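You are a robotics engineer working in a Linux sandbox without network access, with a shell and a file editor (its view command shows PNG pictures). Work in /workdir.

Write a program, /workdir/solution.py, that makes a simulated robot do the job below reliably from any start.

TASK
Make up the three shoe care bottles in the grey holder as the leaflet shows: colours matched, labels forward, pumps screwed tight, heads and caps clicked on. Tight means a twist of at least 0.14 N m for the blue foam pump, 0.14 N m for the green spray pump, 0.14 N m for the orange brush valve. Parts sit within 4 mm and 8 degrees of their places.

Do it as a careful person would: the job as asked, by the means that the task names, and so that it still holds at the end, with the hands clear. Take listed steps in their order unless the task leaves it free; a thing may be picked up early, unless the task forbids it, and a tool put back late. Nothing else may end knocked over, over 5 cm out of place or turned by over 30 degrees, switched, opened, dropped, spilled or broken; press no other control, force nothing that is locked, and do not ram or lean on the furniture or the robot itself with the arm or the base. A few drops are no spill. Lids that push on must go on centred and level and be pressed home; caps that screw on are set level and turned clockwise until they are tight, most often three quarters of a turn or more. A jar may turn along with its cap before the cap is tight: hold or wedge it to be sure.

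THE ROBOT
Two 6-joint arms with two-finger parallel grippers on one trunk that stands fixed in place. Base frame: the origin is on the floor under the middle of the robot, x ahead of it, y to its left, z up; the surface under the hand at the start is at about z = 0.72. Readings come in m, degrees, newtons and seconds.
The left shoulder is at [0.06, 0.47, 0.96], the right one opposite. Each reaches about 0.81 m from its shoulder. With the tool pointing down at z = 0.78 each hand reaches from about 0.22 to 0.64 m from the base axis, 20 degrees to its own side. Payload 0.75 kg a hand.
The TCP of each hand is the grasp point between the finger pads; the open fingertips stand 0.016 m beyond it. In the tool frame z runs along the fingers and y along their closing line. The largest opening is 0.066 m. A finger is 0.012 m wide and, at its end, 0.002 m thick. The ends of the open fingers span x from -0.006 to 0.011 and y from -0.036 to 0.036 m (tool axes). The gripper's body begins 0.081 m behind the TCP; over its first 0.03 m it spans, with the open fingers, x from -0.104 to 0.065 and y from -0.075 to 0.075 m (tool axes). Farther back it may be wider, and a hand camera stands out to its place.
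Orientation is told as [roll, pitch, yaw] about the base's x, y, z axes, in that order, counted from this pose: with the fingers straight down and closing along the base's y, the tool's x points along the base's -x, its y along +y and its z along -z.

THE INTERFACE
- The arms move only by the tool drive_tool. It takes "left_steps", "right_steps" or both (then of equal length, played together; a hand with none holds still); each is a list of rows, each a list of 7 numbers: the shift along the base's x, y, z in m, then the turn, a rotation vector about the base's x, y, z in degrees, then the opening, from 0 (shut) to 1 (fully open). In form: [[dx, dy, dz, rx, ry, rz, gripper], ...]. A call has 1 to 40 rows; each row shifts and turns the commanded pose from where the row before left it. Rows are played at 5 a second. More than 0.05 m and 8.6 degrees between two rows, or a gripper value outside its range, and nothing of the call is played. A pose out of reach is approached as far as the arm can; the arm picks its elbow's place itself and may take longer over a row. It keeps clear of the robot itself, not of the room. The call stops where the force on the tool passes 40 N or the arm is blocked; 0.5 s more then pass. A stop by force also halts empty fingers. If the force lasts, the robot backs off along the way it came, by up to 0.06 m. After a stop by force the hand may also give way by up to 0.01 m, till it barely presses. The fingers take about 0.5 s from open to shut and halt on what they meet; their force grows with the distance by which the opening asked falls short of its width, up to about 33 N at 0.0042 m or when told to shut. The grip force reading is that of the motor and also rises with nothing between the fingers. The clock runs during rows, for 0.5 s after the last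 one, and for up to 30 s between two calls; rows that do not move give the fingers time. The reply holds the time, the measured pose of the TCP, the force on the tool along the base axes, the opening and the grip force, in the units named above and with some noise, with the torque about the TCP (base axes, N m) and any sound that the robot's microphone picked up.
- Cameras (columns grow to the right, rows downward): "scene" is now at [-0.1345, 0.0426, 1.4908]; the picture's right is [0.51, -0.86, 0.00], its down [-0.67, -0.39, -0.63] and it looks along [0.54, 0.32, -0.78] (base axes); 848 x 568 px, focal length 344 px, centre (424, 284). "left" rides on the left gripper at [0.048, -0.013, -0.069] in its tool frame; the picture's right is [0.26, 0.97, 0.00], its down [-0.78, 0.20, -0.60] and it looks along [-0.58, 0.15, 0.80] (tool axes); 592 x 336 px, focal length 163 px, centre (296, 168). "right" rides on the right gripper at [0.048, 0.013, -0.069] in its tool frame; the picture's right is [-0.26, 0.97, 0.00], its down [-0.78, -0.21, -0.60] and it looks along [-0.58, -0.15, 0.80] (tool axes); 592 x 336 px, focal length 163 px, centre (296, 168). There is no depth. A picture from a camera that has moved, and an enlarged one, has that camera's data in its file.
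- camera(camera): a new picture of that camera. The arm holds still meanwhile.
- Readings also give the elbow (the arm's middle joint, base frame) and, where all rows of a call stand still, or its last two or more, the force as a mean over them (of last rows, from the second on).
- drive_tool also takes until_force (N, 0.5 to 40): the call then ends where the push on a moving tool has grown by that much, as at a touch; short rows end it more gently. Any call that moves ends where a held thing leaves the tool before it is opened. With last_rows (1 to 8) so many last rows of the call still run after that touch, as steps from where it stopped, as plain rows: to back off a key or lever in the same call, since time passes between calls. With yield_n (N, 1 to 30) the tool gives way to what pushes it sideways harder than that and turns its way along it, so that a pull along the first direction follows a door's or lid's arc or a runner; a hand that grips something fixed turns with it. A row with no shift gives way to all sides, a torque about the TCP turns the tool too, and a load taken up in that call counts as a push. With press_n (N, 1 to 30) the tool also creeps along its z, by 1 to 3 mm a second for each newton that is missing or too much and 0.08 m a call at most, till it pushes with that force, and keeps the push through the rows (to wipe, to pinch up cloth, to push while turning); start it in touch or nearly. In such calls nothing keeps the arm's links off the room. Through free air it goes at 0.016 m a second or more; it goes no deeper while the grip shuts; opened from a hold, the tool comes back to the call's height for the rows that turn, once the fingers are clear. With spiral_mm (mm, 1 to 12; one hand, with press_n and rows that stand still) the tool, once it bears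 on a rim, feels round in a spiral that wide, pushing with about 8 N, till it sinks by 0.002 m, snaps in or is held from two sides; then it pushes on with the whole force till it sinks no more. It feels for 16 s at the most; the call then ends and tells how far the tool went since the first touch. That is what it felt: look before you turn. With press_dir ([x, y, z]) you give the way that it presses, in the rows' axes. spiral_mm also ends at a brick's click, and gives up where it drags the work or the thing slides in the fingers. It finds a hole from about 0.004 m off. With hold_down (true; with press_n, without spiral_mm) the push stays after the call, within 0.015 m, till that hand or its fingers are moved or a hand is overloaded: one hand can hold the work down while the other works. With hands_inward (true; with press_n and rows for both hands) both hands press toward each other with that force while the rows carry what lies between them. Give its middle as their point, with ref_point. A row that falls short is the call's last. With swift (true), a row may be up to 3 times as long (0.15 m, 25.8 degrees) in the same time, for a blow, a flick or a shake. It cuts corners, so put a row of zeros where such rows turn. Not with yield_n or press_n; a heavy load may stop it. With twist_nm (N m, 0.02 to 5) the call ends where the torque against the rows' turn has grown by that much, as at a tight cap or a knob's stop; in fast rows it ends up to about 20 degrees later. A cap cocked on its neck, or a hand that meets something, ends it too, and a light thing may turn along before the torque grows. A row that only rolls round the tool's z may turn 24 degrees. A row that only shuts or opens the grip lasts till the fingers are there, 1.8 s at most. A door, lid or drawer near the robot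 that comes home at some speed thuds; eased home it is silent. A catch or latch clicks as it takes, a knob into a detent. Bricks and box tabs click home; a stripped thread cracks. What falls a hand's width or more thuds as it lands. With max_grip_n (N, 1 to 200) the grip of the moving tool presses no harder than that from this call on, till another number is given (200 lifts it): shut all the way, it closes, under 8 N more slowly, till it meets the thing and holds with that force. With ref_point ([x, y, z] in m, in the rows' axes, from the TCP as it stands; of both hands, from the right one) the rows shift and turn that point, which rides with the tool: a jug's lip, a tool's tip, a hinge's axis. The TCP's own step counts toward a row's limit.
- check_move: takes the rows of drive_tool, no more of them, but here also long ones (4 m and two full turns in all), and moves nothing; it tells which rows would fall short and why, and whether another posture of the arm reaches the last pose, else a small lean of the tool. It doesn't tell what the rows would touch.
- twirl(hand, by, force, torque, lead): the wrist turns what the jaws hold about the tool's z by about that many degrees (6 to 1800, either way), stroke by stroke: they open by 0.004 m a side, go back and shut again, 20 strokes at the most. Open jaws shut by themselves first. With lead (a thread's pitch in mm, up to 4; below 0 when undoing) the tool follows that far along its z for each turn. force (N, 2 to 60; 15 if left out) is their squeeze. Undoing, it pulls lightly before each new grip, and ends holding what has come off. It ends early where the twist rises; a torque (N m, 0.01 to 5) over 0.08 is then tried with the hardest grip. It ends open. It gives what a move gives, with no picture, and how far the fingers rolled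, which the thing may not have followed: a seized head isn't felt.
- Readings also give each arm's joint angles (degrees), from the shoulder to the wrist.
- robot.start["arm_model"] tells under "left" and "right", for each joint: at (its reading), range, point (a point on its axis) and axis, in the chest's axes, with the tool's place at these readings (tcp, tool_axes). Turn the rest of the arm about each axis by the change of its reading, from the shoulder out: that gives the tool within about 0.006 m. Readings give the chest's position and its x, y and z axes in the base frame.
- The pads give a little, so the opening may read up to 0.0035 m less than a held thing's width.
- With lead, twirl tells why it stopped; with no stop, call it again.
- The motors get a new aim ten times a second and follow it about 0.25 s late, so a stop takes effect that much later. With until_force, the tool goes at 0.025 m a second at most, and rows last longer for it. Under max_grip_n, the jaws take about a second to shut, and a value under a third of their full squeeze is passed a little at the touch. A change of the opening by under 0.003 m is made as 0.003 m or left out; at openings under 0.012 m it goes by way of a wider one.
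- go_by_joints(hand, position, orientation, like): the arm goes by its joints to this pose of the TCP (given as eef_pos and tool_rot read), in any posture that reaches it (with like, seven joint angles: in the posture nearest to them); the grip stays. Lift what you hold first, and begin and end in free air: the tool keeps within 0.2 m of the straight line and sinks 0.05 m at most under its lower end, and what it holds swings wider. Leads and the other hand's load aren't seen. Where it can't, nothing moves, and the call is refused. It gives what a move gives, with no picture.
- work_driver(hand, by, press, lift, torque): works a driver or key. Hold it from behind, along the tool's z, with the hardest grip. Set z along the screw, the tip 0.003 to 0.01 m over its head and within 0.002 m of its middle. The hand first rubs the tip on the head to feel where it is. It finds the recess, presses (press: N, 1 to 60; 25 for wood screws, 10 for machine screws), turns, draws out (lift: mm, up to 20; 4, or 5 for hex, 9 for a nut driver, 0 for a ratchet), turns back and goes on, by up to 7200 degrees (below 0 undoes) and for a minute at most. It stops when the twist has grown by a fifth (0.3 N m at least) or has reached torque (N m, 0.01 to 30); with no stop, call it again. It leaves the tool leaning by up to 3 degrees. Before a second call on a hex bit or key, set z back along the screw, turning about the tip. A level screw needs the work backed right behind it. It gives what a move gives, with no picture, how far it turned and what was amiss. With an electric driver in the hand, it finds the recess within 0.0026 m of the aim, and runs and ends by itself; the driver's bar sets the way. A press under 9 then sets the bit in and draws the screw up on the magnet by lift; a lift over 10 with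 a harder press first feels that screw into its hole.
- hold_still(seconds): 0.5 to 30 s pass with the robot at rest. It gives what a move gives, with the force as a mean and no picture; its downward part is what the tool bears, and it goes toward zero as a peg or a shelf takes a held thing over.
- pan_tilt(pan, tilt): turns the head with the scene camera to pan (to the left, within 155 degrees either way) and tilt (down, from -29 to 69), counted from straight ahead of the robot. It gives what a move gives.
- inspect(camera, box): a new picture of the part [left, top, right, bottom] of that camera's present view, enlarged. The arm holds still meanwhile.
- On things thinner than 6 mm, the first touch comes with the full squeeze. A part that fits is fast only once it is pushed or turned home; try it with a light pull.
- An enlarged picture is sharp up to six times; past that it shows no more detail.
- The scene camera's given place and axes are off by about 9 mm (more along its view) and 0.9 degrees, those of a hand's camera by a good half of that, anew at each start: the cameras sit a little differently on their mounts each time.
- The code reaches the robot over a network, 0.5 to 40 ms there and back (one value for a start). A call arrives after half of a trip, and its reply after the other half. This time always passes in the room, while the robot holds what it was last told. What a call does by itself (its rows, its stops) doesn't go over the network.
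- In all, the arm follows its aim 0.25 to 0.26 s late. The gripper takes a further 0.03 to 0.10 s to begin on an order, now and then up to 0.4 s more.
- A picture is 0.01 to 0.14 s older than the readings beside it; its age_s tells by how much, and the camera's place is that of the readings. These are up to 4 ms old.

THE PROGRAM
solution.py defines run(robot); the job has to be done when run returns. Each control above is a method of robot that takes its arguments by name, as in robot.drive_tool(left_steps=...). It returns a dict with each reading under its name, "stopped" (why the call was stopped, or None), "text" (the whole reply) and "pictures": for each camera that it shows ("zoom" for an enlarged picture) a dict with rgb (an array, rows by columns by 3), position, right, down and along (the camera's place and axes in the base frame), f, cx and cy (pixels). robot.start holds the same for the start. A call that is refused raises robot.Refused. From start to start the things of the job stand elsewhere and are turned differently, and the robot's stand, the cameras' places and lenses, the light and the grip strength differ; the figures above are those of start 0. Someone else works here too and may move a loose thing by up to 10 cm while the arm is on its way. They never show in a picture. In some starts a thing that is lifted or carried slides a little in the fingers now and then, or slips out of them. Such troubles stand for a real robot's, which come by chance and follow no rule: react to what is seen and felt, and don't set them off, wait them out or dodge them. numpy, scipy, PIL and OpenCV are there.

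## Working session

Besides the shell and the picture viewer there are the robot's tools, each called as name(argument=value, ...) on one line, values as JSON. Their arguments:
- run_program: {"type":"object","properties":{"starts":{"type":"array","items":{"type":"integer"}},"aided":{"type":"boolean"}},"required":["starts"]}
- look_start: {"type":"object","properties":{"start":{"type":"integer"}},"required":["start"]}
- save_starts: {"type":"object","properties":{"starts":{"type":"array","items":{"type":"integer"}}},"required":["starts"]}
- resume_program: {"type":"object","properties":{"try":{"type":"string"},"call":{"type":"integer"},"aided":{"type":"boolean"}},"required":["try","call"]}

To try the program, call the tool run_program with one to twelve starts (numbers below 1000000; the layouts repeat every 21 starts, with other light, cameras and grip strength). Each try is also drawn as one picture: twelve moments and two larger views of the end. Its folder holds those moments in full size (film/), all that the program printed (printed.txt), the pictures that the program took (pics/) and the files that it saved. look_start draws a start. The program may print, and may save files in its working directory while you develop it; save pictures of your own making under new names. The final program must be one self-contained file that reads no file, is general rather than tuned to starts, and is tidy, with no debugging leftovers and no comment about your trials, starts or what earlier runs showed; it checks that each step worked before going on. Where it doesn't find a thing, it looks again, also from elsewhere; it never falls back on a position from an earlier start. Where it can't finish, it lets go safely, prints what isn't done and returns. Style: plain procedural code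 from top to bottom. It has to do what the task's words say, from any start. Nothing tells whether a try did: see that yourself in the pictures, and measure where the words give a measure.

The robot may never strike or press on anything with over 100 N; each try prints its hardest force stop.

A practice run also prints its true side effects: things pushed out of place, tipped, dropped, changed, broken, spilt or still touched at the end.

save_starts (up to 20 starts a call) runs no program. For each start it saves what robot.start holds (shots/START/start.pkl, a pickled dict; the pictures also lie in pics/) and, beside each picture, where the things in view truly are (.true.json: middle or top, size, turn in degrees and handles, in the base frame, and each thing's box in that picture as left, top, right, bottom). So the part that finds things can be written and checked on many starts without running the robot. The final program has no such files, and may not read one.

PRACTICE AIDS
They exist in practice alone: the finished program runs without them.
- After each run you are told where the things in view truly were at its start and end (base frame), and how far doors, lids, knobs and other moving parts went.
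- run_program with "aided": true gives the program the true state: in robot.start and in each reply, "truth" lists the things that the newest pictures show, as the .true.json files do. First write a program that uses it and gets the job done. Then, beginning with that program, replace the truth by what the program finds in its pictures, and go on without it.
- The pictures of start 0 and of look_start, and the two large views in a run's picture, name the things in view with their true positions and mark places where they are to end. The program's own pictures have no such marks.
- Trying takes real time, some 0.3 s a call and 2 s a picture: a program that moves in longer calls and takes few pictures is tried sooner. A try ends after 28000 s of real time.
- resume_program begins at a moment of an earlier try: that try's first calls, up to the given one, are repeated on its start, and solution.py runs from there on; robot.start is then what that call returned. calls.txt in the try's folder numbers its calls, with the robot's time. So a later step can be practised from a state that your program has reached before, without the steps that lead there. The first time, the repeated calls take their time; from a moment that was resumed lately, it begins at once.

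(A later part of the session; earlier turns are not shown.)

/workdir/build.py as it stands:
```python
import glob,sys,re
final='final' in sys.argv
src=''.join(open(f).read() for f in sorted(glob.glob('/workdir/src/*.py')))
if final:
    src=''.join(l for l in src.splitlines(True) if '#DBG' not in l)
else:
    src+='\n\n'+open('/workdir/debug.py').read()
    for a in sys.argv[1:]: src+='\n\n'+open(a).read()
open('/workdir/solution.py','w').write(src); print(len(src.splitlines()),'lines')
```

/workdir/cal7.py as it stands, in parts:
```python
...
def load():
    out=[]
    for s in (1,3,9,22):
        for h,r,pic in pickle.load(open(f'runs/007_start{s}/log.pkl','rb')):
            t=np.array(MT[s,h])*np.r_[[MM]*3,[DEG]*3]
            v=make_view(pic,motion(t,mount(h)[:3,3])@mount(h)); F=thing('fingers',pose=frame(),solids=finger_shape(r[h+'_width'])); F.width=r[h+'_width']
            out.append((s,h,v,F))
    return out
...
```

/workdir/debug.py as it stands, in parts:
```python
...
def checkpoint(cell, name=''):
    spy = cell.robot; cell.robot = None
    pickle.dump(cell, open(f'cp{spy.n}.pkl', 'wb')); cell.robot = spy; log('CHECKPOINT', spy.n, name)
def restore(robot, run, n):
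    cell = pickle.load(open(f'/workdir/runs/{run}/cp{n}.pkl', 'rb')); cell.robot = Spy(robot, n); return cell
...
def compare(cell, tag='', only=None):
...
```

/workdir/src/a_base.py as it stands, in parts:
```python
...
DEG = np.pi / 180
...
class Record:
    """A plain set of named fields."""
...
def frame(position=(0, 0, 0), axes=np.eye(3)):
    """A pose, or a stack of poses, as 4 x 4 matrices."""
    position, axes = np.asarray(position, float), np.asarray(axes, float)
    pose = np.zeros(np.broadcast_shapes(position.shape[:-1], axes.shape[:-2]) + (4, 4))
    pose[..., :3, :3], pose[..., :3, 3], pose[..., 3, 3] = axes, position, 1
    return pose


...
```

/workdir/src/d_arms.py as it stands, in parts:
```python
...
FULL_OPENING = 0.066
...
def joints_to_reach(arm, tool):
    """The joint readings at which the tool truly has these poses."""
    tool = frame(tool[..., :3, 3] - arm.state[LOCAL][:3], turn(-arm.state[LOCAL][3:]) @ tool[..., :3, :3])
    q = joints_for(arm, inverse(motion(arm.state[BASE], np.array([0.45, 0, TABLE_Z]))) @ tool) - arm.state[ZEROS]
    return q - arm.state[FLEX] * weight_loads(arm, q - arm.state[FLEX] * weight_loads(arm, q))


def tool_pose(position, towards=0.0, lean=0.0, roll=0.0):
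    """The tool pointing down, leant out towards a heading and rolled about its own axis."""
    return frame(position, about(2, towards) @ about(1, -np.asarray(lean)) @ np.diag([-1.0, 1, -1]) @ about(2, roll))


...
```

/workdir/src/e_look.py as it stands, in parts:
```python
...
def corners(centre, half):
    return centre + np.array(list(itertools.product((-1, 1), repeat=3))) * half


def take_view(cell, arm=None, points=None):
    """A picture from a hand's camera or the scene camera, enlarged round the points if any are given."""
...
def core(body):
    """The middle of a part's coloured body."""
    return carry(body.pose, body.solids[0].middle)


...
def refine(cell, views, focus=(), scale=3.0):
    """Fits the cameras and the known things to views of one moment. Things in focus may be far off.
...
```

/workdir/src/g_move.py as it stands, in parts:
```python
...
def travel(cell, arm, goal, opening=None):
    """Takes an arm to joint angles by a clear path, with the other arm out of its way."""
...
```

```bash
cd /workdir
python3 - <<'E'
import json,glob
seen={}
for f in glob.glob('/workdir/shots/[135]/pics/*.true.json'):
    d=json.load(open(f)); d=d if isinstance(d,list) else d.get('things',d)
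    for t in d: seen[t['name']]=t.get('size')
print(seen)
E
cat > exp5.py <<'E'
def run(robot):
    cell=restore(robot,'012_start3',23); arm=cell.arms[0]; L=[]
    P={p.name:p for p in cell.parts}
    for name,a,hd in (('blue head',1,60),('blue head',1,130),('blue head',0,-60),('orange head',0,-30),('green head',1,20)):
        arm=cell.arms[a]; p=P[name]
        travel(cell,arm,joints_to_reach(arm,tool_pose(core(p)+(0,0,.075),hd*DEG,35*DEG)@frame((0,0,-.03))),FULL_OPENING)
        v=[take_view(cell,arm),take_view(cell,arm,corners(core(p),.02))]; refine(cell,v,[p]); cv2.imwrite(f'h{len(L)}.png',v[1].rgb[...,::-1])
        L.append((name,Record(**{k:x for k,x in vars(v[1]).items() if k not in('maps','screens','arm')}),p.pose))
    for name in ('blue head','orange head','green head'):
        p=P[name]; v=take_view(cell,None,corners(core(p),.02)); cv2.imwrite(f'h{len(L)}.png',v.rgb[116:452,128:720,::-1]); L.append((name,Record(**{k:x for k,x in vars(v).items() if k not in('maps','screens','arm')}),p.pose))
    pickle.dump(L,open('log.pkl','wb'))
E
python3 build.py exp5.py
```

```text
{'blue bottle': [0.042, 0.042, 0.102], 'green bottle': [0.042, 0.042, 0.102], 'orange bottle': [0.042, 0.042, 0.102], 'blue foam pump': [0.035, 0.035, 0.104], 'blue foam head': [0.021, 0.021, 0.018], 'pale blue cap': [0.035, 0.034, 0.04], 'green spray pump': [0.035, 0.035, 0.104], 'green spray button': [0.021, 0.021, 0.018], 'pale green cap': [0.035, 0.034, 0.04], 'orange brush valve': [0.035, 0.035, 0.104], 'orange brush head': [0.021, 0.021, 0.022], 'pale orange cap': [0.035, 0.034, 0.04], 'neutral polish lid': [0.074, 0.074, 0.01], 'yellow tray': [0.19, 0.195, 0.022], 'neutral polish tin': [0.066, 0.066, 0.021], 'dryer door': None, 'spare plastic tub': [0.112, 0.162, 0.062], 'sponge': None}
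1482 lines
```

resume_program(try="012_start3", call=23)

```text
start 3: the program ran to its end; ended at 106 s after 21 calls; force stops 0; side effects: none; picture: runs/013_start3/film.png
truly, at the start (base frame, m): blue bottle middle [0.329, 0.093, 0.771], turned -70.0 degrees; green bottle middle [0.489, 0.201, 0.771], turned -158.0 degrees; orange bottle middle [0.392, 0.176, 0.771], turned -50.0 degrees; blue foam pump middle [0.371, -0.154, 0.737], turned 84.0 degrees; blue foam head middle [0.338, -0.049, 0.729], turned 111.0 degrees; pale blue cap middle [0.459, 0.084, 0.74], turned 28.0 degrees; green spray pump middle [0.431, -0.09, 0.737], turned -30.0 degrees; green spray button middle [0.329, -0.313, 0.729], turned -88.0 degrees; pale green cap middle [0.442, -0.153, 0.74], turned -62.0 degrees; orange brush valve middle [0.535, -0.162, 0.737], turned 161.0 degrees; orange brush head middle [0.39, 0.07, 0.731], turned 157.0 degrees; pale orange cap middle [0.392, -0.009, 0.74], turned 8.0 degrees; neutral polish lid middle [0.62, -0.2, 0.74], turned -80.0 degrees; yellow tray middle [0.455, 0.355, 0.731], turned -90.0 degrees; neutral polish tin middle [0.62, -0.2, 0.731], turned -80.0 degrees; dryer door middle [0.58, -0.517, 0.844], turned to 0.0 degrees (shut 0.0, open 110.0)
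truly, at the end (base frame, m): blue bottle middle [0.329, 0.093, 0.771], turned -70.0 degrees; green bottle middle [0.489, 0.201, 0.771], turned -158.0 degrees; orange bottle middle [0.392, 0.176, 0.771], turned -50.0 degrees; blue foam pump middle [0.371, -0.154, 0.737], turned 84.0 degrees; blue foam head middle [0.338, -0.049, 0.729], turned 111.0 degrees; pale blue cap middle [0.459, 0.084, 0.74], turned 28.0 degrees; green spray pump middle [0.431, -0.09, 0.737], turned -30.0 degrees; green spray button middle [0.329, -0.313, 0.729], turned -88.0 degrees; pale green cap middle [0.442, -0.153, 0.74], turned -62.0 degrees; orange brush valve middle [0.535, -0.162, 0.737], turned 161.0 degrees; orange brush head middle [0.39, 0.07, 0.731], turned 157.0 degrees; pale orange cap middle [0.392, -0.009, 0.74], turned 8.0 degrees; dryer door middle [0.58, -0.517, 0.844], turned to 0.0 degrees (shut 0.0, open 110.0); neutral polish lid middle [0.62, -0.2, 0.74], turned -80.0 degrees; neutral polish tin middle [0.62, -0.2, 0.731], turned -80.0 degrees; yellow tray middle [0.455, 0.355, 0.731], turned -90.0 degrees
truly, parts that move: dryer door turns from 0 (shut) to 110 (open) degrees: 0 at the start, 0 to 0 on the way, 0 at the end; dryer dial turns from 0 (shut) to 180 (open) degrees: 0 at the start, 0 to 0 on the way, 0 at the end
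```

```bash
cd /workdir && wc -l src/*.py debug.py && ls
```

```text
  100 src/a_base.py
  110 src/b_shapes.py
  283 src/c_vision.py
  208 src/d_arms.py
  286 src/e_look.py
  242 src/f_plan.py
  165 src/g_move.py
   73 debug.py
 1467 total
__pycache__
build.py
cal1.py
cal2.py
cal3.py
cal4.pkl
cal5.py
cal6.py
cal7.py
cal8.py
debug.py
dev.py
dimfit.py
exp1.py
exp2.py
exp3.py
exp4.py
exp5.py
fr1.py
fr2.py
fr3.py
fr4.py
layouts.pkl
mont.py
ortho.py
pics
runs
shots
solution.py
src
start0
summ.py
t1.py
t10.py
t11.py
t12.py
t13.py
t14.py
t15.py
t2.py
t3.py
t4.py
t5.py
t6.py
t7.py
t8.py
t9.py
v
xlib.py
```

```bash
cd /workdir && cat src/a_base.py src/b_shapes.py src/c_vision.py
```

```text
"""Makes up the three shoe care bottles in the grey holder, in the leaflet's order."""
import itertools

import cv2
import numpy as np
from scipy.spatial import ConvexHull
from scipy.spatial.transform import Rotation

MM = 0.001
DEG = np.pi / 180
UP = np.array([0.0, 0.0, 1.0])
TABLE_Z = 0.72
COLOURS = ("blue", "green", "orange")


class Record:
    """A plain set of named fields."""

    def __init__(self, **fields):
        vars(self).update(fields)


# ---------------------------------------------------------------- poses

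def unit(v):
    return v / np.maximum(np.linalg.norm(v, axis=-1, keepdims=True), 1e-12)


def turn(vector):
    """Rotation matrix of a rotation vector."""
    return cv2.Rodrigues(np.asarray(vector, float))[0]


def turn_vector(matrix):
    return Rotation.from_matrix(matrix).as_rotvec()


def about(axis, angles):
    """Rotation matrices about the x (0), y (1) or z (2) axis."""
    angles = np.asarray(angles, float)
    i, j = (axis + 1) % 3, (axis + 2) % 3
    matrix = np.zeros(angles.shape + (3, 3))
    matrix[..., axis, axis] = 1
    matrix[..., i, i] = matrix[..., j, j] = np.cos(angles)
    matrix[..., j, i] = np.sin(angles)
    matrix[..., i, j] = -np.sin(angles)
    return matrix


def frame(position=(0, 0, 0), axes=np.eye(3)):
    """A pose, or a stack of poses, as 4 x 4 matrices."""
    position, axes = np.asarray(position, float), np.asarray(axes, float)
    pose = np.zeros(np.broadcast_shapes(position.shape[:-1], axes.shape[:-2]) + (4, 4))
    pose[..., :3, :3], pose[..., :3, 3], pose[..., 3, 3] = axes, position, 1
    return pose


def inverse(pose):
    axes = np.swapaxes(pose[..., :3, :3], -1, -2)
    return frame(-(axes @ pose[..., :3, 3:])[..., 0], axes)


def carry(pose, points):
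    """Points given in a pose's own axes, in the axes in which the pose is given."""
    points = np.asarray(points, float)
    if points.ndim == 1:
        return pose[..., :3, :3] @ points + pose[..., :3, 3]
    return points @ np.swapaxes(pose[..., :3, :3], -1, -2) + pose[..., None, :3, 3]


def motion(twist, pivot):
    """The motion that turns about the pivot by twist[3:] and shifts it by twist[:3]."""
    axes = turn(twist[3:])
    return frame(pivot + twist[:3] - axes @ pivot, axes)


def twist_between(start, end):
    return np.r_[end[:3, 3] - start[:3, 3], turn_vector(end[:3, :3] @ start[:3, :3].T)]


def shifted(pose, shift):
    return frame(pose[..., :3, 3] + shift, pose[..., :3, :3])


def angle_between(a, b):
    return np.arccos(np.clip(np.sum(unit(a) * unit(b), axis=-1), -1, 1))


def swing(a, b):
    """The least rotation that takes direction a to direction b."""
    return turn(unit(np.cross(a, b) + [1e-9, 0, 0]) * angle_between(a, b))


def heading(direction):
    return np.arctan2(direction[..., 1], direction[..., 0])


def wrap(angle):
    return (angle + np.pi) % (2 * np.pi) - np.pi


# ---------------------------------------------------------------- shapes
# A shape is a few convex solids and flat marks. Its tone tells how each shows in a picture.
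# Sizes are in mm; z runs up a part's axis, and labels face -x.

D = dict(  #DBG
    bw=20.9, bround=4.7, bb=1.5, bt=1.4, nb=1.0, bh=87.0, btop=101.7, nr=11.7, nin=9.5, lw=17.0, l0=12.0, l1=76.0,  #DBG
    cr=17.6, ch=18.1, sr=14.0, sh=26.0, stem=39.8, stemr=3.0, bodyr=6.4, body=14.3, cone=20.2, tube=64.0,  #DBG
    hr=10.5, hh=18.0, brush=12.5, capr=17.2, caph=40.0, capb=1.5, hb=1.2,  #DBG
    HL=114.8, HW=35.8, HB=36.0, HH=39.0, pitch=75.0, pk=21.65, pz=37.5, LW=31.3, L0=10.0, L1=30.8,  #DBG
    RL=100.0, RW=22.0, RH=74.8, hole=7.3, hpitch=68.0, holez=74.0,  #DBG
    fx0=-1.75, fx1=8.2, fz=16.5, ft=1.5, fs0=0.36, fs1=0.19, fst=0.46, fin=0.0, fsi=0.1,  #DBG
)  #DBG


def ring(z, radius, count=40):
    angles = np.arange(count) * 2 * np.pi / count
    return np.c_[radius * np.cos(angles), radius * np.sin(angles), np.full(count, z)]


def solid(points, tone=None, coarse=None):
    points = np.asarray(points, float) * MM
    hull = ConvexHull(points if coarse is None else np.asarray(coarse, float) * MM)
    middle = (points.max(0) + points.min(0)) / 2
    return Record(points=points, tone=tone, planes=np.unique(hull.equations.round(6), axis=0),
                  middle=middle, radius=np.linalg.norm(points - middle, axis=1).max())


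def drum(z0, z1, radius, tone=None, bevel=0.4, radius0=None):
    """A cylinder or cone round the z axis, with its upper rim bevelled."""
    radius0 = radius0 or radius
    rings = [ring(z0, radius0), ring(z1 - bevel, radius), ring(z1, radius - bevel)]
    return solid(np.vstack(rings), tone, np.vstack([ring(z0, radius0, 16), ring(z1, radius, 16)]))


def block(low, high, tone=None):
    corners = np.array(list(itertools.product(*zip(low, high))), float)
    edges = [corners + (corners[::-1] - corners) * (np.arange(3) == axis) * part
             for axis in range(3) for part in (0, 0.2, 0.4)]
    return solid(np.vstack(edges), tone, corners)


def rounded_square(z, half, rounding, count=24):
    points = ring(z, rounding, count) @ about(2, np.pi / count)
    return points + np.sign(points) * (half - rounding, half - rounding, 0)


def mark(points, normal, tone):
    return Record(points=np.asarray(points, float) * MM, normal=np.array(normal, float), tone=tone)


def panel(x, y0, y1, z0, z1, tone):
    return mark([(x, y0, z0), (x, y1, z0), (x, y1, z1), (x, y0, z1)], (-1, 0, 0), tone)


def shape_of(kind, colour=None):
    marks = []
    if kind == "bottle":
        rings = [rounded_square(z, half, D['bround']) for z, half in ((0, D['bw']-D['bb']), (D['bb'], D['bw']), (D['bh']-D['bt'], D['bw']), (D['bh'], D['bw']-D['bt']))]
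        coarse = [rounded_square(z, 21, 4, 8) for z in (0, D['bh'])]
        solids = [solid(np.vstack(rings), colour, np.vstack(coarse)), drum(D['bh'], D['btop'], D['nr'], colour, D['nb'])]
        marks = [mark(ring(D['btop'], D['nin']), UP, "dark")]
    elif kind == "pump":
        solids = [drum(0, D['ch'], D['cr'], colour, 0.8), drum(D['ch'], D['sh'], D['sr'], colour, 0.8), drum(D['sh'], D['stem'], D['stemr'], "white"),
                  drum(-D['body'], 0, D['bodyr'], "white"), drum(-D['cone'], -D['body'], D['bodyr'], "white", 0.1, 3.0), drum(-D['tube'], -D['cone'], 2.2, "white")]
    elif kind == "head" and colour == "orange":
        solids = [drum(0, D['brush'], D['hr'], colour, D['hb']), drum(D['brush'], 22, 9)]
    elif kind == "head":
        solids = [drum(0, D['hh'], D['hr'], colour, D['hb'])]
    elif kind == "cap":
        solids = [drum(0, D['caph'], D['capr'], colour, D['capb'])]
    elif kind == "holder":
        solids = [block((-D['HW'], -D['HL'], 0), (D['HB'], D['HL'], D['HH']), "dark"), block((-12, -135, 0), (12, 135, 7))]
        for name, y in zip(COLOURS, (D['pitch'], 0, -D['pitch'])):
            marks.append(panel(-D['HW'], y - D['LW'], y + D['LW'], D['L0'], D['L1'], name))
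            marks.append(mark([(a * D['pk'], y + b * D['pk'], D['pz']) for a, b in ((1, 1), (1, -1), (-1, -1), (-1, 1))], UP, "dark"))
    else:
        solids = [block((-D['RL'], -D['RW'], 0), (D['RL'], D['RW'], D['RH'])), block((-D['RL'], -30, 0), (D['RL'], 30, 3))]
        marks = [mark(ring(D['holez'], D['hole']) + (x, 0, 0), UP, "dark") for x in (-D['hpitch'], 0, D['hpitch'])]
        marks.append(mark([(a * D['RL'], b * D['RW'], D['RH']) for a, b in ((1, 1), (1, -1), (-1, -1), (-1, 1))], UP, "light"))
    return solids, marks


def thing(kind, colour=None, pose=None, solids=None):
    solids, marks = shape_of(kind, colour) if solids is None else (solids, [])
    return Record(kind=kind, colour=colour, name=f"{colour} {kind}" if colour else kind,
                  solids=solids, marks=marks, pose=pose, seat=None)


def finger_shape(width, margin=0.0):
    """Both fingers in the tool's axes: the tapered ends, which can be fitted, and the rest."""
    solids = []
    for side in (-1, 1):
        def section(z, low, high, thick):
            return [(x, side * (width / MM / 2 + y), z)
                    for x in (low - margin, high + margin) for y in (D['fin'] + (16 - z) * D['fsi'] - margin, thick + margin)]
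        end = section(D['fz'] + margin, D['fx0'], D['fx1'], D['ft'])
        waist = section(D['fz'] - 36, D['fx0'] - 36 * D['fs0'], D['fx1'] + 36 * D['fs1'], D['ft'] + 36 * D['fst'])
        knuckle = section(-44, -25, 31, 21) + section(-61, -27, 33, 21)
        solids += [solid(end + waist, None if margin else "dark"), solid(waist + knuckle)]
    return solids



def hand_shape(width, margin=0.0):
    """The fingers, their rail, the cameras, the motor and the wrist, in the tool's axes."""
    boxes = [((-27, -77, -106), (27, 77, -74)), ((-20, -width / MM / 2 - 30, -74), (24, width / MM / 2 + 30, -61)),
             ((27, -26, -104), (66, 26, -72)), ((-111, -22, -153), (-58, 22, -110)),
             ((-60, -30, -145), (20, 30, -100)), ((-37, -37, -235), (37, 37, -145))]
    return finger_shape(width, margin) + [block(low, high) for low, high in boxes]

# ---------------------------------------------------------------- pictures and fitting

TONES = COLOURS + ("dark", "light", "white")
LEAST_STEP = np.array([0.07, 0.07, 0.07, 0.10, 0.08, 0.08])


def tone_maps(rgb):
    """For each tone, how strongly each pixel shows it, with the colour cast taken out."""
    image = cv2.GaussianBlur(rgb.astype(np.float32) / 255, (0, 0), 0.7)
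    sample = image[::4, ::4].reshape(-1, 3)
    top, low = sample.max(1), sample.min(1)
    greys = sample[(top > 0.25) & (top < 0.97) & (top - low < 0.25 * top)]
    if len(greys) > 200:
        cast = np.median(greys / greys.mean(1, keepdims=True), axis=0) / (1.025, 1.01, 0.965)
        image = image / cast.astype(np.float32)
    red, green, blue = cv2.split(image)
    top = cv2.GaussianBlur(np.maximum(np.maximum(red, green), blue), (0, 0), 5) + 0.06
    least = np.minimum(np.minimum(red, green), blue)
    light = (red + green + blue) / 3 / top
    maps = [np.minimum(blue - green, 0.67 * (blue - red)) / top,
            np.minimum(green - red, green - blue) / top,
            np.minimum(red - green, 2 * (green - blue) + 0.3 * (red - green)) / top]
    return [np.maximum(m, 0) for m in maps] + [-light, light, least / top]


def lens_of(picture):
    """A picture's camera, with its pose as read: x to the right, y down, z along the view."""
    u, _, vt = np.linalg.svd(np.c_[picture["right"], picture["down"], picture["along"]])
    return Record(pose=frame(picture["position"], u @ vt), f=picture["f"], screens=[],
                  centre=np.array([picture["cx"], picture["cy"]]) - 0.5, size=np.array(np.shape(picture["rgb"])[1::-1]))


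def make_view(picture):
    view = lens_of(picture)
    view.maps = tone_maps(np.asarray(picture["rgb"]))
    view.rgb = np.asarray(picture["rgb"])  #DBG
    return view


def project(view, points):
    local = carry(inverse(view.pose), points)
    depth = local[..., 2]
    return view.centre + view.f * local[..., :2] / np.maximum(depth, 1e-3)[..., None], depth


def rays(view, pixels):
    """Directions through the pixels, one unit long along the view."""
    flat = (np.asarray(pixels, float) - view.centre) / view.f
    return np.concatenate([flat, np.ones(flat.shape[:-1] + (1,))], -1) @ view.pose[:3, :3].T


def on_level(view, pixels, z):
    ray = rays(view, pixels)
    return view.pose[:3, 3] + ray * ((z - view.pose[2, 3]) / np.minimum(ray[..., 2], -1e-6))[..., None]


def in_picture(view, pixels, border=2):
    return np.all((pixels >= border) & (pixels < view.size - border), axis=-1)


def read_map(image, pixels):
    flat = pixels.reshape(-1, 2).astype(np.float32)
    padded = np.zeros((-(-len(flat) // 1024) * 1024 or 1024, 2), np.float32)
    padded[:len(flat)] = flat
    values = cv2.remap(image, padded.reshape(-1, 1024, 2), None, cv2.INTER_LINEAR, borderMode=cv2.BORDER_REPLICATE)
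    return values.ravel()[:len(flat)].reshape(pixels.shape[:-1])


def ray_depths(origin, directions, body, piece):
    """Where each ray enters a solid; infinity if it misses."""
    into = inverse(body.pose)
    start, local = carry(into, origin), directions @ into[:3, :3].T
    depths = np.full(len(local), np.inf)
    offset = piece.middle - start
    near = np.flatnonzero(np.sum(np.cross(unit(local), offset) ** 2, axis=1) < piece.radius ** 2)
    if len(near):
        rate = local[near] @ piece.planes[:, :3].T
        cross = -(piece.planes[:, :3] @ start + piece.planes[:, 3]) / np.where(rate == 0, 1e-12, rate)
        enter = np.where(rate < 0, cross, -np.inf).max(1)
        leave = np.where(rate >= 0, cross, np.inf).min(1)
        hit = (enter < leave) & (leave > 0)
        depths[near[hit]] = enter[hit]
    return depths


def outline(view, points, count):
    """Samples round the outline of a convex set of points: places, pixels, outward normals."""
    pixels, depth = project(view, points)
    keep = depth > 0.012
    points, pixels, depth = points[keep], pixels[keep], depth[keep]
    if len(points) < 3 or np.any(pixels.max(0) < 0) or np.any(pixels.min(0) > view.size):
        return None
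    a = cv2.convexHull(pixels.astype(np.float32), returnPoints=False).ravel()
    b = np.roll(a, -1)
    sides = pixels[b] - pixels[a]
    lengths = np.linalg.norm(sides, axis=1) + 1e-9
    ends = np.cumsum(lengths)
    step = np.clip(ends[-1] / count, 2.0, 12.0)
    along = np.arange(step / 2, ends[-1], step)
    k = np.searchsorted(ends, along)
    part = 1 - (ends[k] - along) / lengths[k]
    a, b = a[k], b[k]
    share = part * depth[a] / (part * depth[a] + (1 - part) * depth[b])
    places = points[a] + share[:, None] * (points[b] - points[a])
    normals = sides[k][:, ::-1] * (1, -1) / lengths[k, None]
    spots = pixels[a] + part[:, None] * sides[k]
    keep = in_picture(view, spots, 4)
    return (places[keep], spots[keep], normals[keep]) if keep.any() else None


def visible_edges(view, bodies, others):
    """The bodies' edges that should show in the view, given everything that can hide them."""
    eye = view.pose[:3, 3]
    found, pieces = [], []
    for index, body in enumerate(bodies):
        facing = [m for m in body.marks
                  if unit(carry(inverse(body.pose), eye) - m.points.mean(0)) @ m.normal > 0.2]
        for piece in [s for s in body.solids if s.tone] + facing:
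            samples = outline(view, carry(body.pose, piece.points), 70)
            if samples is not None:
                tags = (index, TONES.index(piece.tone), len(pieces), hasattr(piece, "normal"))
                found.append(np.c_[samples[0], samples[1], samples[2], np.tile(tags, (len(samples[0]), 1))])
                pieces.append(piece)
    table = np.vstack(found) if found else np.zeros((0, 11))
    owner, tone, source, flat = table[:, 7:].T.astype(int)
    pixels, normals = table[:, 3:5], table[:, 5:7]
    depth = np.tile(project(view, table[:, :3])[1], 2)
    probes = rays(view, np.vstack([pixels + 2.5 * normals, pixels - 1.5 * normals]))
    hidden = np.zeros(len(probes), bool)
    behind, behind_tone = np.full(len(probes), np.inf), np.full(len(probes), -1)
    numbers = {piece: k for k, piece in enumerate(pieces)}
    for body in bodies + [b for b in others + view.screens if b not in bodies]:
        own_mark = np.tile((flat == 1) & np.array([b is body for b in bodies])[owner], 2)
        for piece in body.solids:
            hits = ray_depths(eye, probes, body, piece)
            hits[(np.tile(source, 2) == numbers.get(piece, -1)) | own_mark] = np.inf
            hidden |= hits < depth - 0.3 * MM
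            nearer = hits < behind
            behind[nearer], behind_tone[nearer] = hits[nearer], TONES.index(piece.tone) if piece.tone else -1
    count = len(table)
    keep = ~hidden[:count] & ~hidden[count:] & (behind_tone[:count] != tone)
    visible_edges.pieces = [pieces[k] for k in source[keep]]  #DBG
    return Record(places=table[keep, :3], normals=normals[keep], owner=owner[keep], tone=tone[keep])


def edge_steps(view, tone, inner, outer):
    """How well the pairs of pixels look like the two sides of an edge of each tone, from 0 up."""
    steps = np.zeros(inner.shape[:-1], np.float32)
    for k in np.unique(tone):
        inside, outside = read_map(view.maps[k], inner[tone == k]), read_map(view.maps[k], outer[tone == k])
        step = (inside - outside) / LEAST_STEP[k]
        steps[tone == k] = step * (outside < 0.8 * inside) if k < len(COLOURS) else step
    return np.maximum(steps, 0)


def match_edges(view, pixels, normals, tone, reach):
    """For each expected edge, how far along its normal the picture shows it (nan: not at all)."""
    reach = np.maximum(reach, 2.5)[:, None]
    offsets = np.linspace(-1, 1, 33) * reach
    gap = np.maximum(1.25, reach / 10)
    line = pixels[:, None] + offsets[..., None] * normals[:, None]
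    across, along = (gap * normals)[:, None], (normals[:, ::-1] * (1, -1))[:, None]
    steps = sum(edge_steps(view, tone, line - across + s * along, line + across + s * along) for s in (-0.7, 0.7)) / 2
    before, here, after = steps[:, :-2], steps[:, 1:-1], steps[:, 2:]
    peaks = (here >= before) & (here > after) & (here > 0.5) & in_picture(view, line[:, 1:-1])
    merit = peaks * np.minimum(here, 3) ** 0.7 * np.exp(-(offsets[:, 1:-1] / reach) ** 2)
    rows, best = np.arange(len(pixels)), merit.argmax(1)
    a, b, c = before[rows, best], here[rows, best], after[rows, best]
    found = offsets[rows, best + 1] + (a - c) / np.minimum(a - 2 * b + c, -1e-6) * reach[:, 0] / 32
    return np.where(merit[rows, best] > 0, found, np.nan)


def likely(shift_mm, turn_deg, axes=np.eye(3)):
    """The covariance of a motion, from how far along and about each axis it is likely to go."""
    both = np.kron(np.eye(2), axes)
    sigma = np.r_[np.broadcast_to(shift_mm, 3) * MM, np.broadcast_to(turn_deg, 3) * DEG] + 1e-6
    return both * sigma ** 2 @ both.T


def mover(members, pivot, spread):
    """Views or bodies that may move as one."""
    return Record(members=members, pivot=np.array(pivot, float), twist=np.zeros(6), spread=spread)


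def edge_residuals(view, bodies, others, reach_mm):
    edges = visible_edges(view, bodies, others)
    edges.pixels, edges.depth = project(view, edges.places)
    edges.scale = view.f * MM / np.maximum(edges.depth, 0.05)
    edges.miss = match_edges(view, edges.pixels, edges.normals, edges.tone, reach_mm * edges.scale)
    return edges


def fit(views, bodies, others, movers, reaches):
    """Moves the movers till the bodies' edges lie on those in the views.

    Each mover is left with its twist and the covariance that remains. Returns, per body, how many
    edge samples should show and how many do.
    """
    starts = {member: member.pose for mv in movers for member in mv.members}
    prior = np.zeros((6 * len(movers),) * 2)
    for k, mv in enumerate(movers):
        prior[6 * k:6 * k + 6, 6 * k:6 * k + 6] = np.linalg.inv(mv.spread)
    twist, normal = np.ravel([mv.twist for mv in movers]), prior

    def apply_twists():
        for member, pose in starts.items():
            member.pose = pose
        for k, mv in enumerate(movers):
            mv.twist = twist[6 * k:6 * k + 6]
            for member in mv.members:
                member.pose = motion(mv.twist, mv.pivot) @ member.pose

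    apply_twists()
    for reach in reaches:
        rows, misses, noise, gate = [], [], [], []
        for view in views:
            edges = edge_residuals(view, bodies, others, reach)
            seen = ~np.isnan(edges.miss)
            flat = np.sum(edges.normals * (edges.pixels - view.centre), axis=1) / view.f
            pull = np.c_[edges.normals, -flat] @ view.pose[:3, :3].T * (view.f / edges.depth)[:, None]
            jacobian = np.zeros((len(pull), len(prior)))
            for k, mv in enumerate(movers):
                moves = np.array([body in mv.members for body in bodies], float)[edges.owner]
                moves -= view in mv.members
                lever = edges.places - mv.pivot - mv.twist[:3]
                jacobian[:, 6 * k:6 * k + 6] = np.c_[pull, np.cross(lever, pull)] * moves[:, None]
            rows.append(jacobian[seen])
            misses.append(edges.miss[seen])
            noise.append((np.hypot(1.0, 0.5 * edges.scale) * np.where(edges.tone < 3, 1, 1.6))[seen])
            gate.append(np.maximum(0.7, 0.3 * reach * edges.scale)[seen])
        rows, misses, noise, gate = map(np.concatenate, (rows, misses, noise, gate))
        step = np.zeros(len(prior))
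        for widen in (3, 2, 1.4, 1, 1):
            weight = 1 / (1 + ((misses - rows @ step) / (gate * widen)) ** 2) ** 2 / np.maximum(noise, gate) ** 2
            normal = prior + rows.T * weight @ rows
            step = np.linalg.solve(normal, rows.T * weight @ misses - prior @ twist)
        twist += step
        apply_twists()
    expected, agreed = np.zeros(len(bodies)), np.zeros(len(bodies))
    for view in views:
        edges = edge_residuals(view, bodies, others, 1.5)
        good = np.abs(np.nan_to_num(edges.miss, nan=99)) < np.maximum(1.2, 0.6 * edges.scale)
        expected += np.bincount(edges.owner, minlength=len(bodies))
        agreed += np.bincount(edges.owner[good], minlength=len(bodies))
    for k, mv in enumerate(movers):
        mv.remains = np.linalg.inv(normal)[6 * k:6 * k + 6, 6 * k:6 * k + 6]
    return Record(expected=expected, agreed=agreed, share=agreed / np.maximum(expected, 1))


def best_motion(view, bodies, others, motions, blur):
    """Scores each of the motions by how well the moved bodies' edges lie on the picture's."""
    edges = visible_edges(view, bodies, others)
    if not len(edges.places):
        return np.zeros(len(motions))
    pick = slice(None, None, len(edges.places) // 400 + 1)
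    pixels = project(view, carry(motions, edges.places[pick]))[0].swapaxes(0, 1)
    across = blur * edges.normals[pick, None]
    steps = edge_steps(view, edges.tone[pick], pixels - across, pixels + across)
    return np.mean(np.minimum(steps, np.where(edges.tone[pick] < 3, 3, 2)[:, None]) * in_picture(view, pixels), axis=0)



def search(view, bodies, others, spread, pivot, reach):
    """The motion, within a spread, that best lays the bodies on the picture. The reach is in pixels."""
    draws, twist = np.random.default_rng(0).normal(size=(2500, 6)) @ np.linalg.cholesky(spread).T, np.zeros(6)
    for scale, blur in ((1.3, reach), (0.45, reach * 0.7), (0.15, reach * 0.5)):
        twists = twist + scale * draws
        axes = Rotation.from_rotvec(twists[:, 3:]).as_matrix()
        motions = frame(pivot + twists[:, :3] - axes @ pivot, axes)
        twist = twists[best_motion(view, bodies, others, motions, blur).argmax()]
    return twist


def clear_sight(view, points, bodies):
    """Which of the points the camera sees, with none of the bodies in the way."""
    pixels, depth = project(view, points)
    seen = in_picture(view, pixels, 4) & (depth > 0.03)
    eye = view.pose[:3, 3]
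    for body in bodies + view.screens:
        for piece in body.solids:
            seen[seen] = ray_depths(eye, points[seen] - eye, body, piece) > 0.995
    return seen
```

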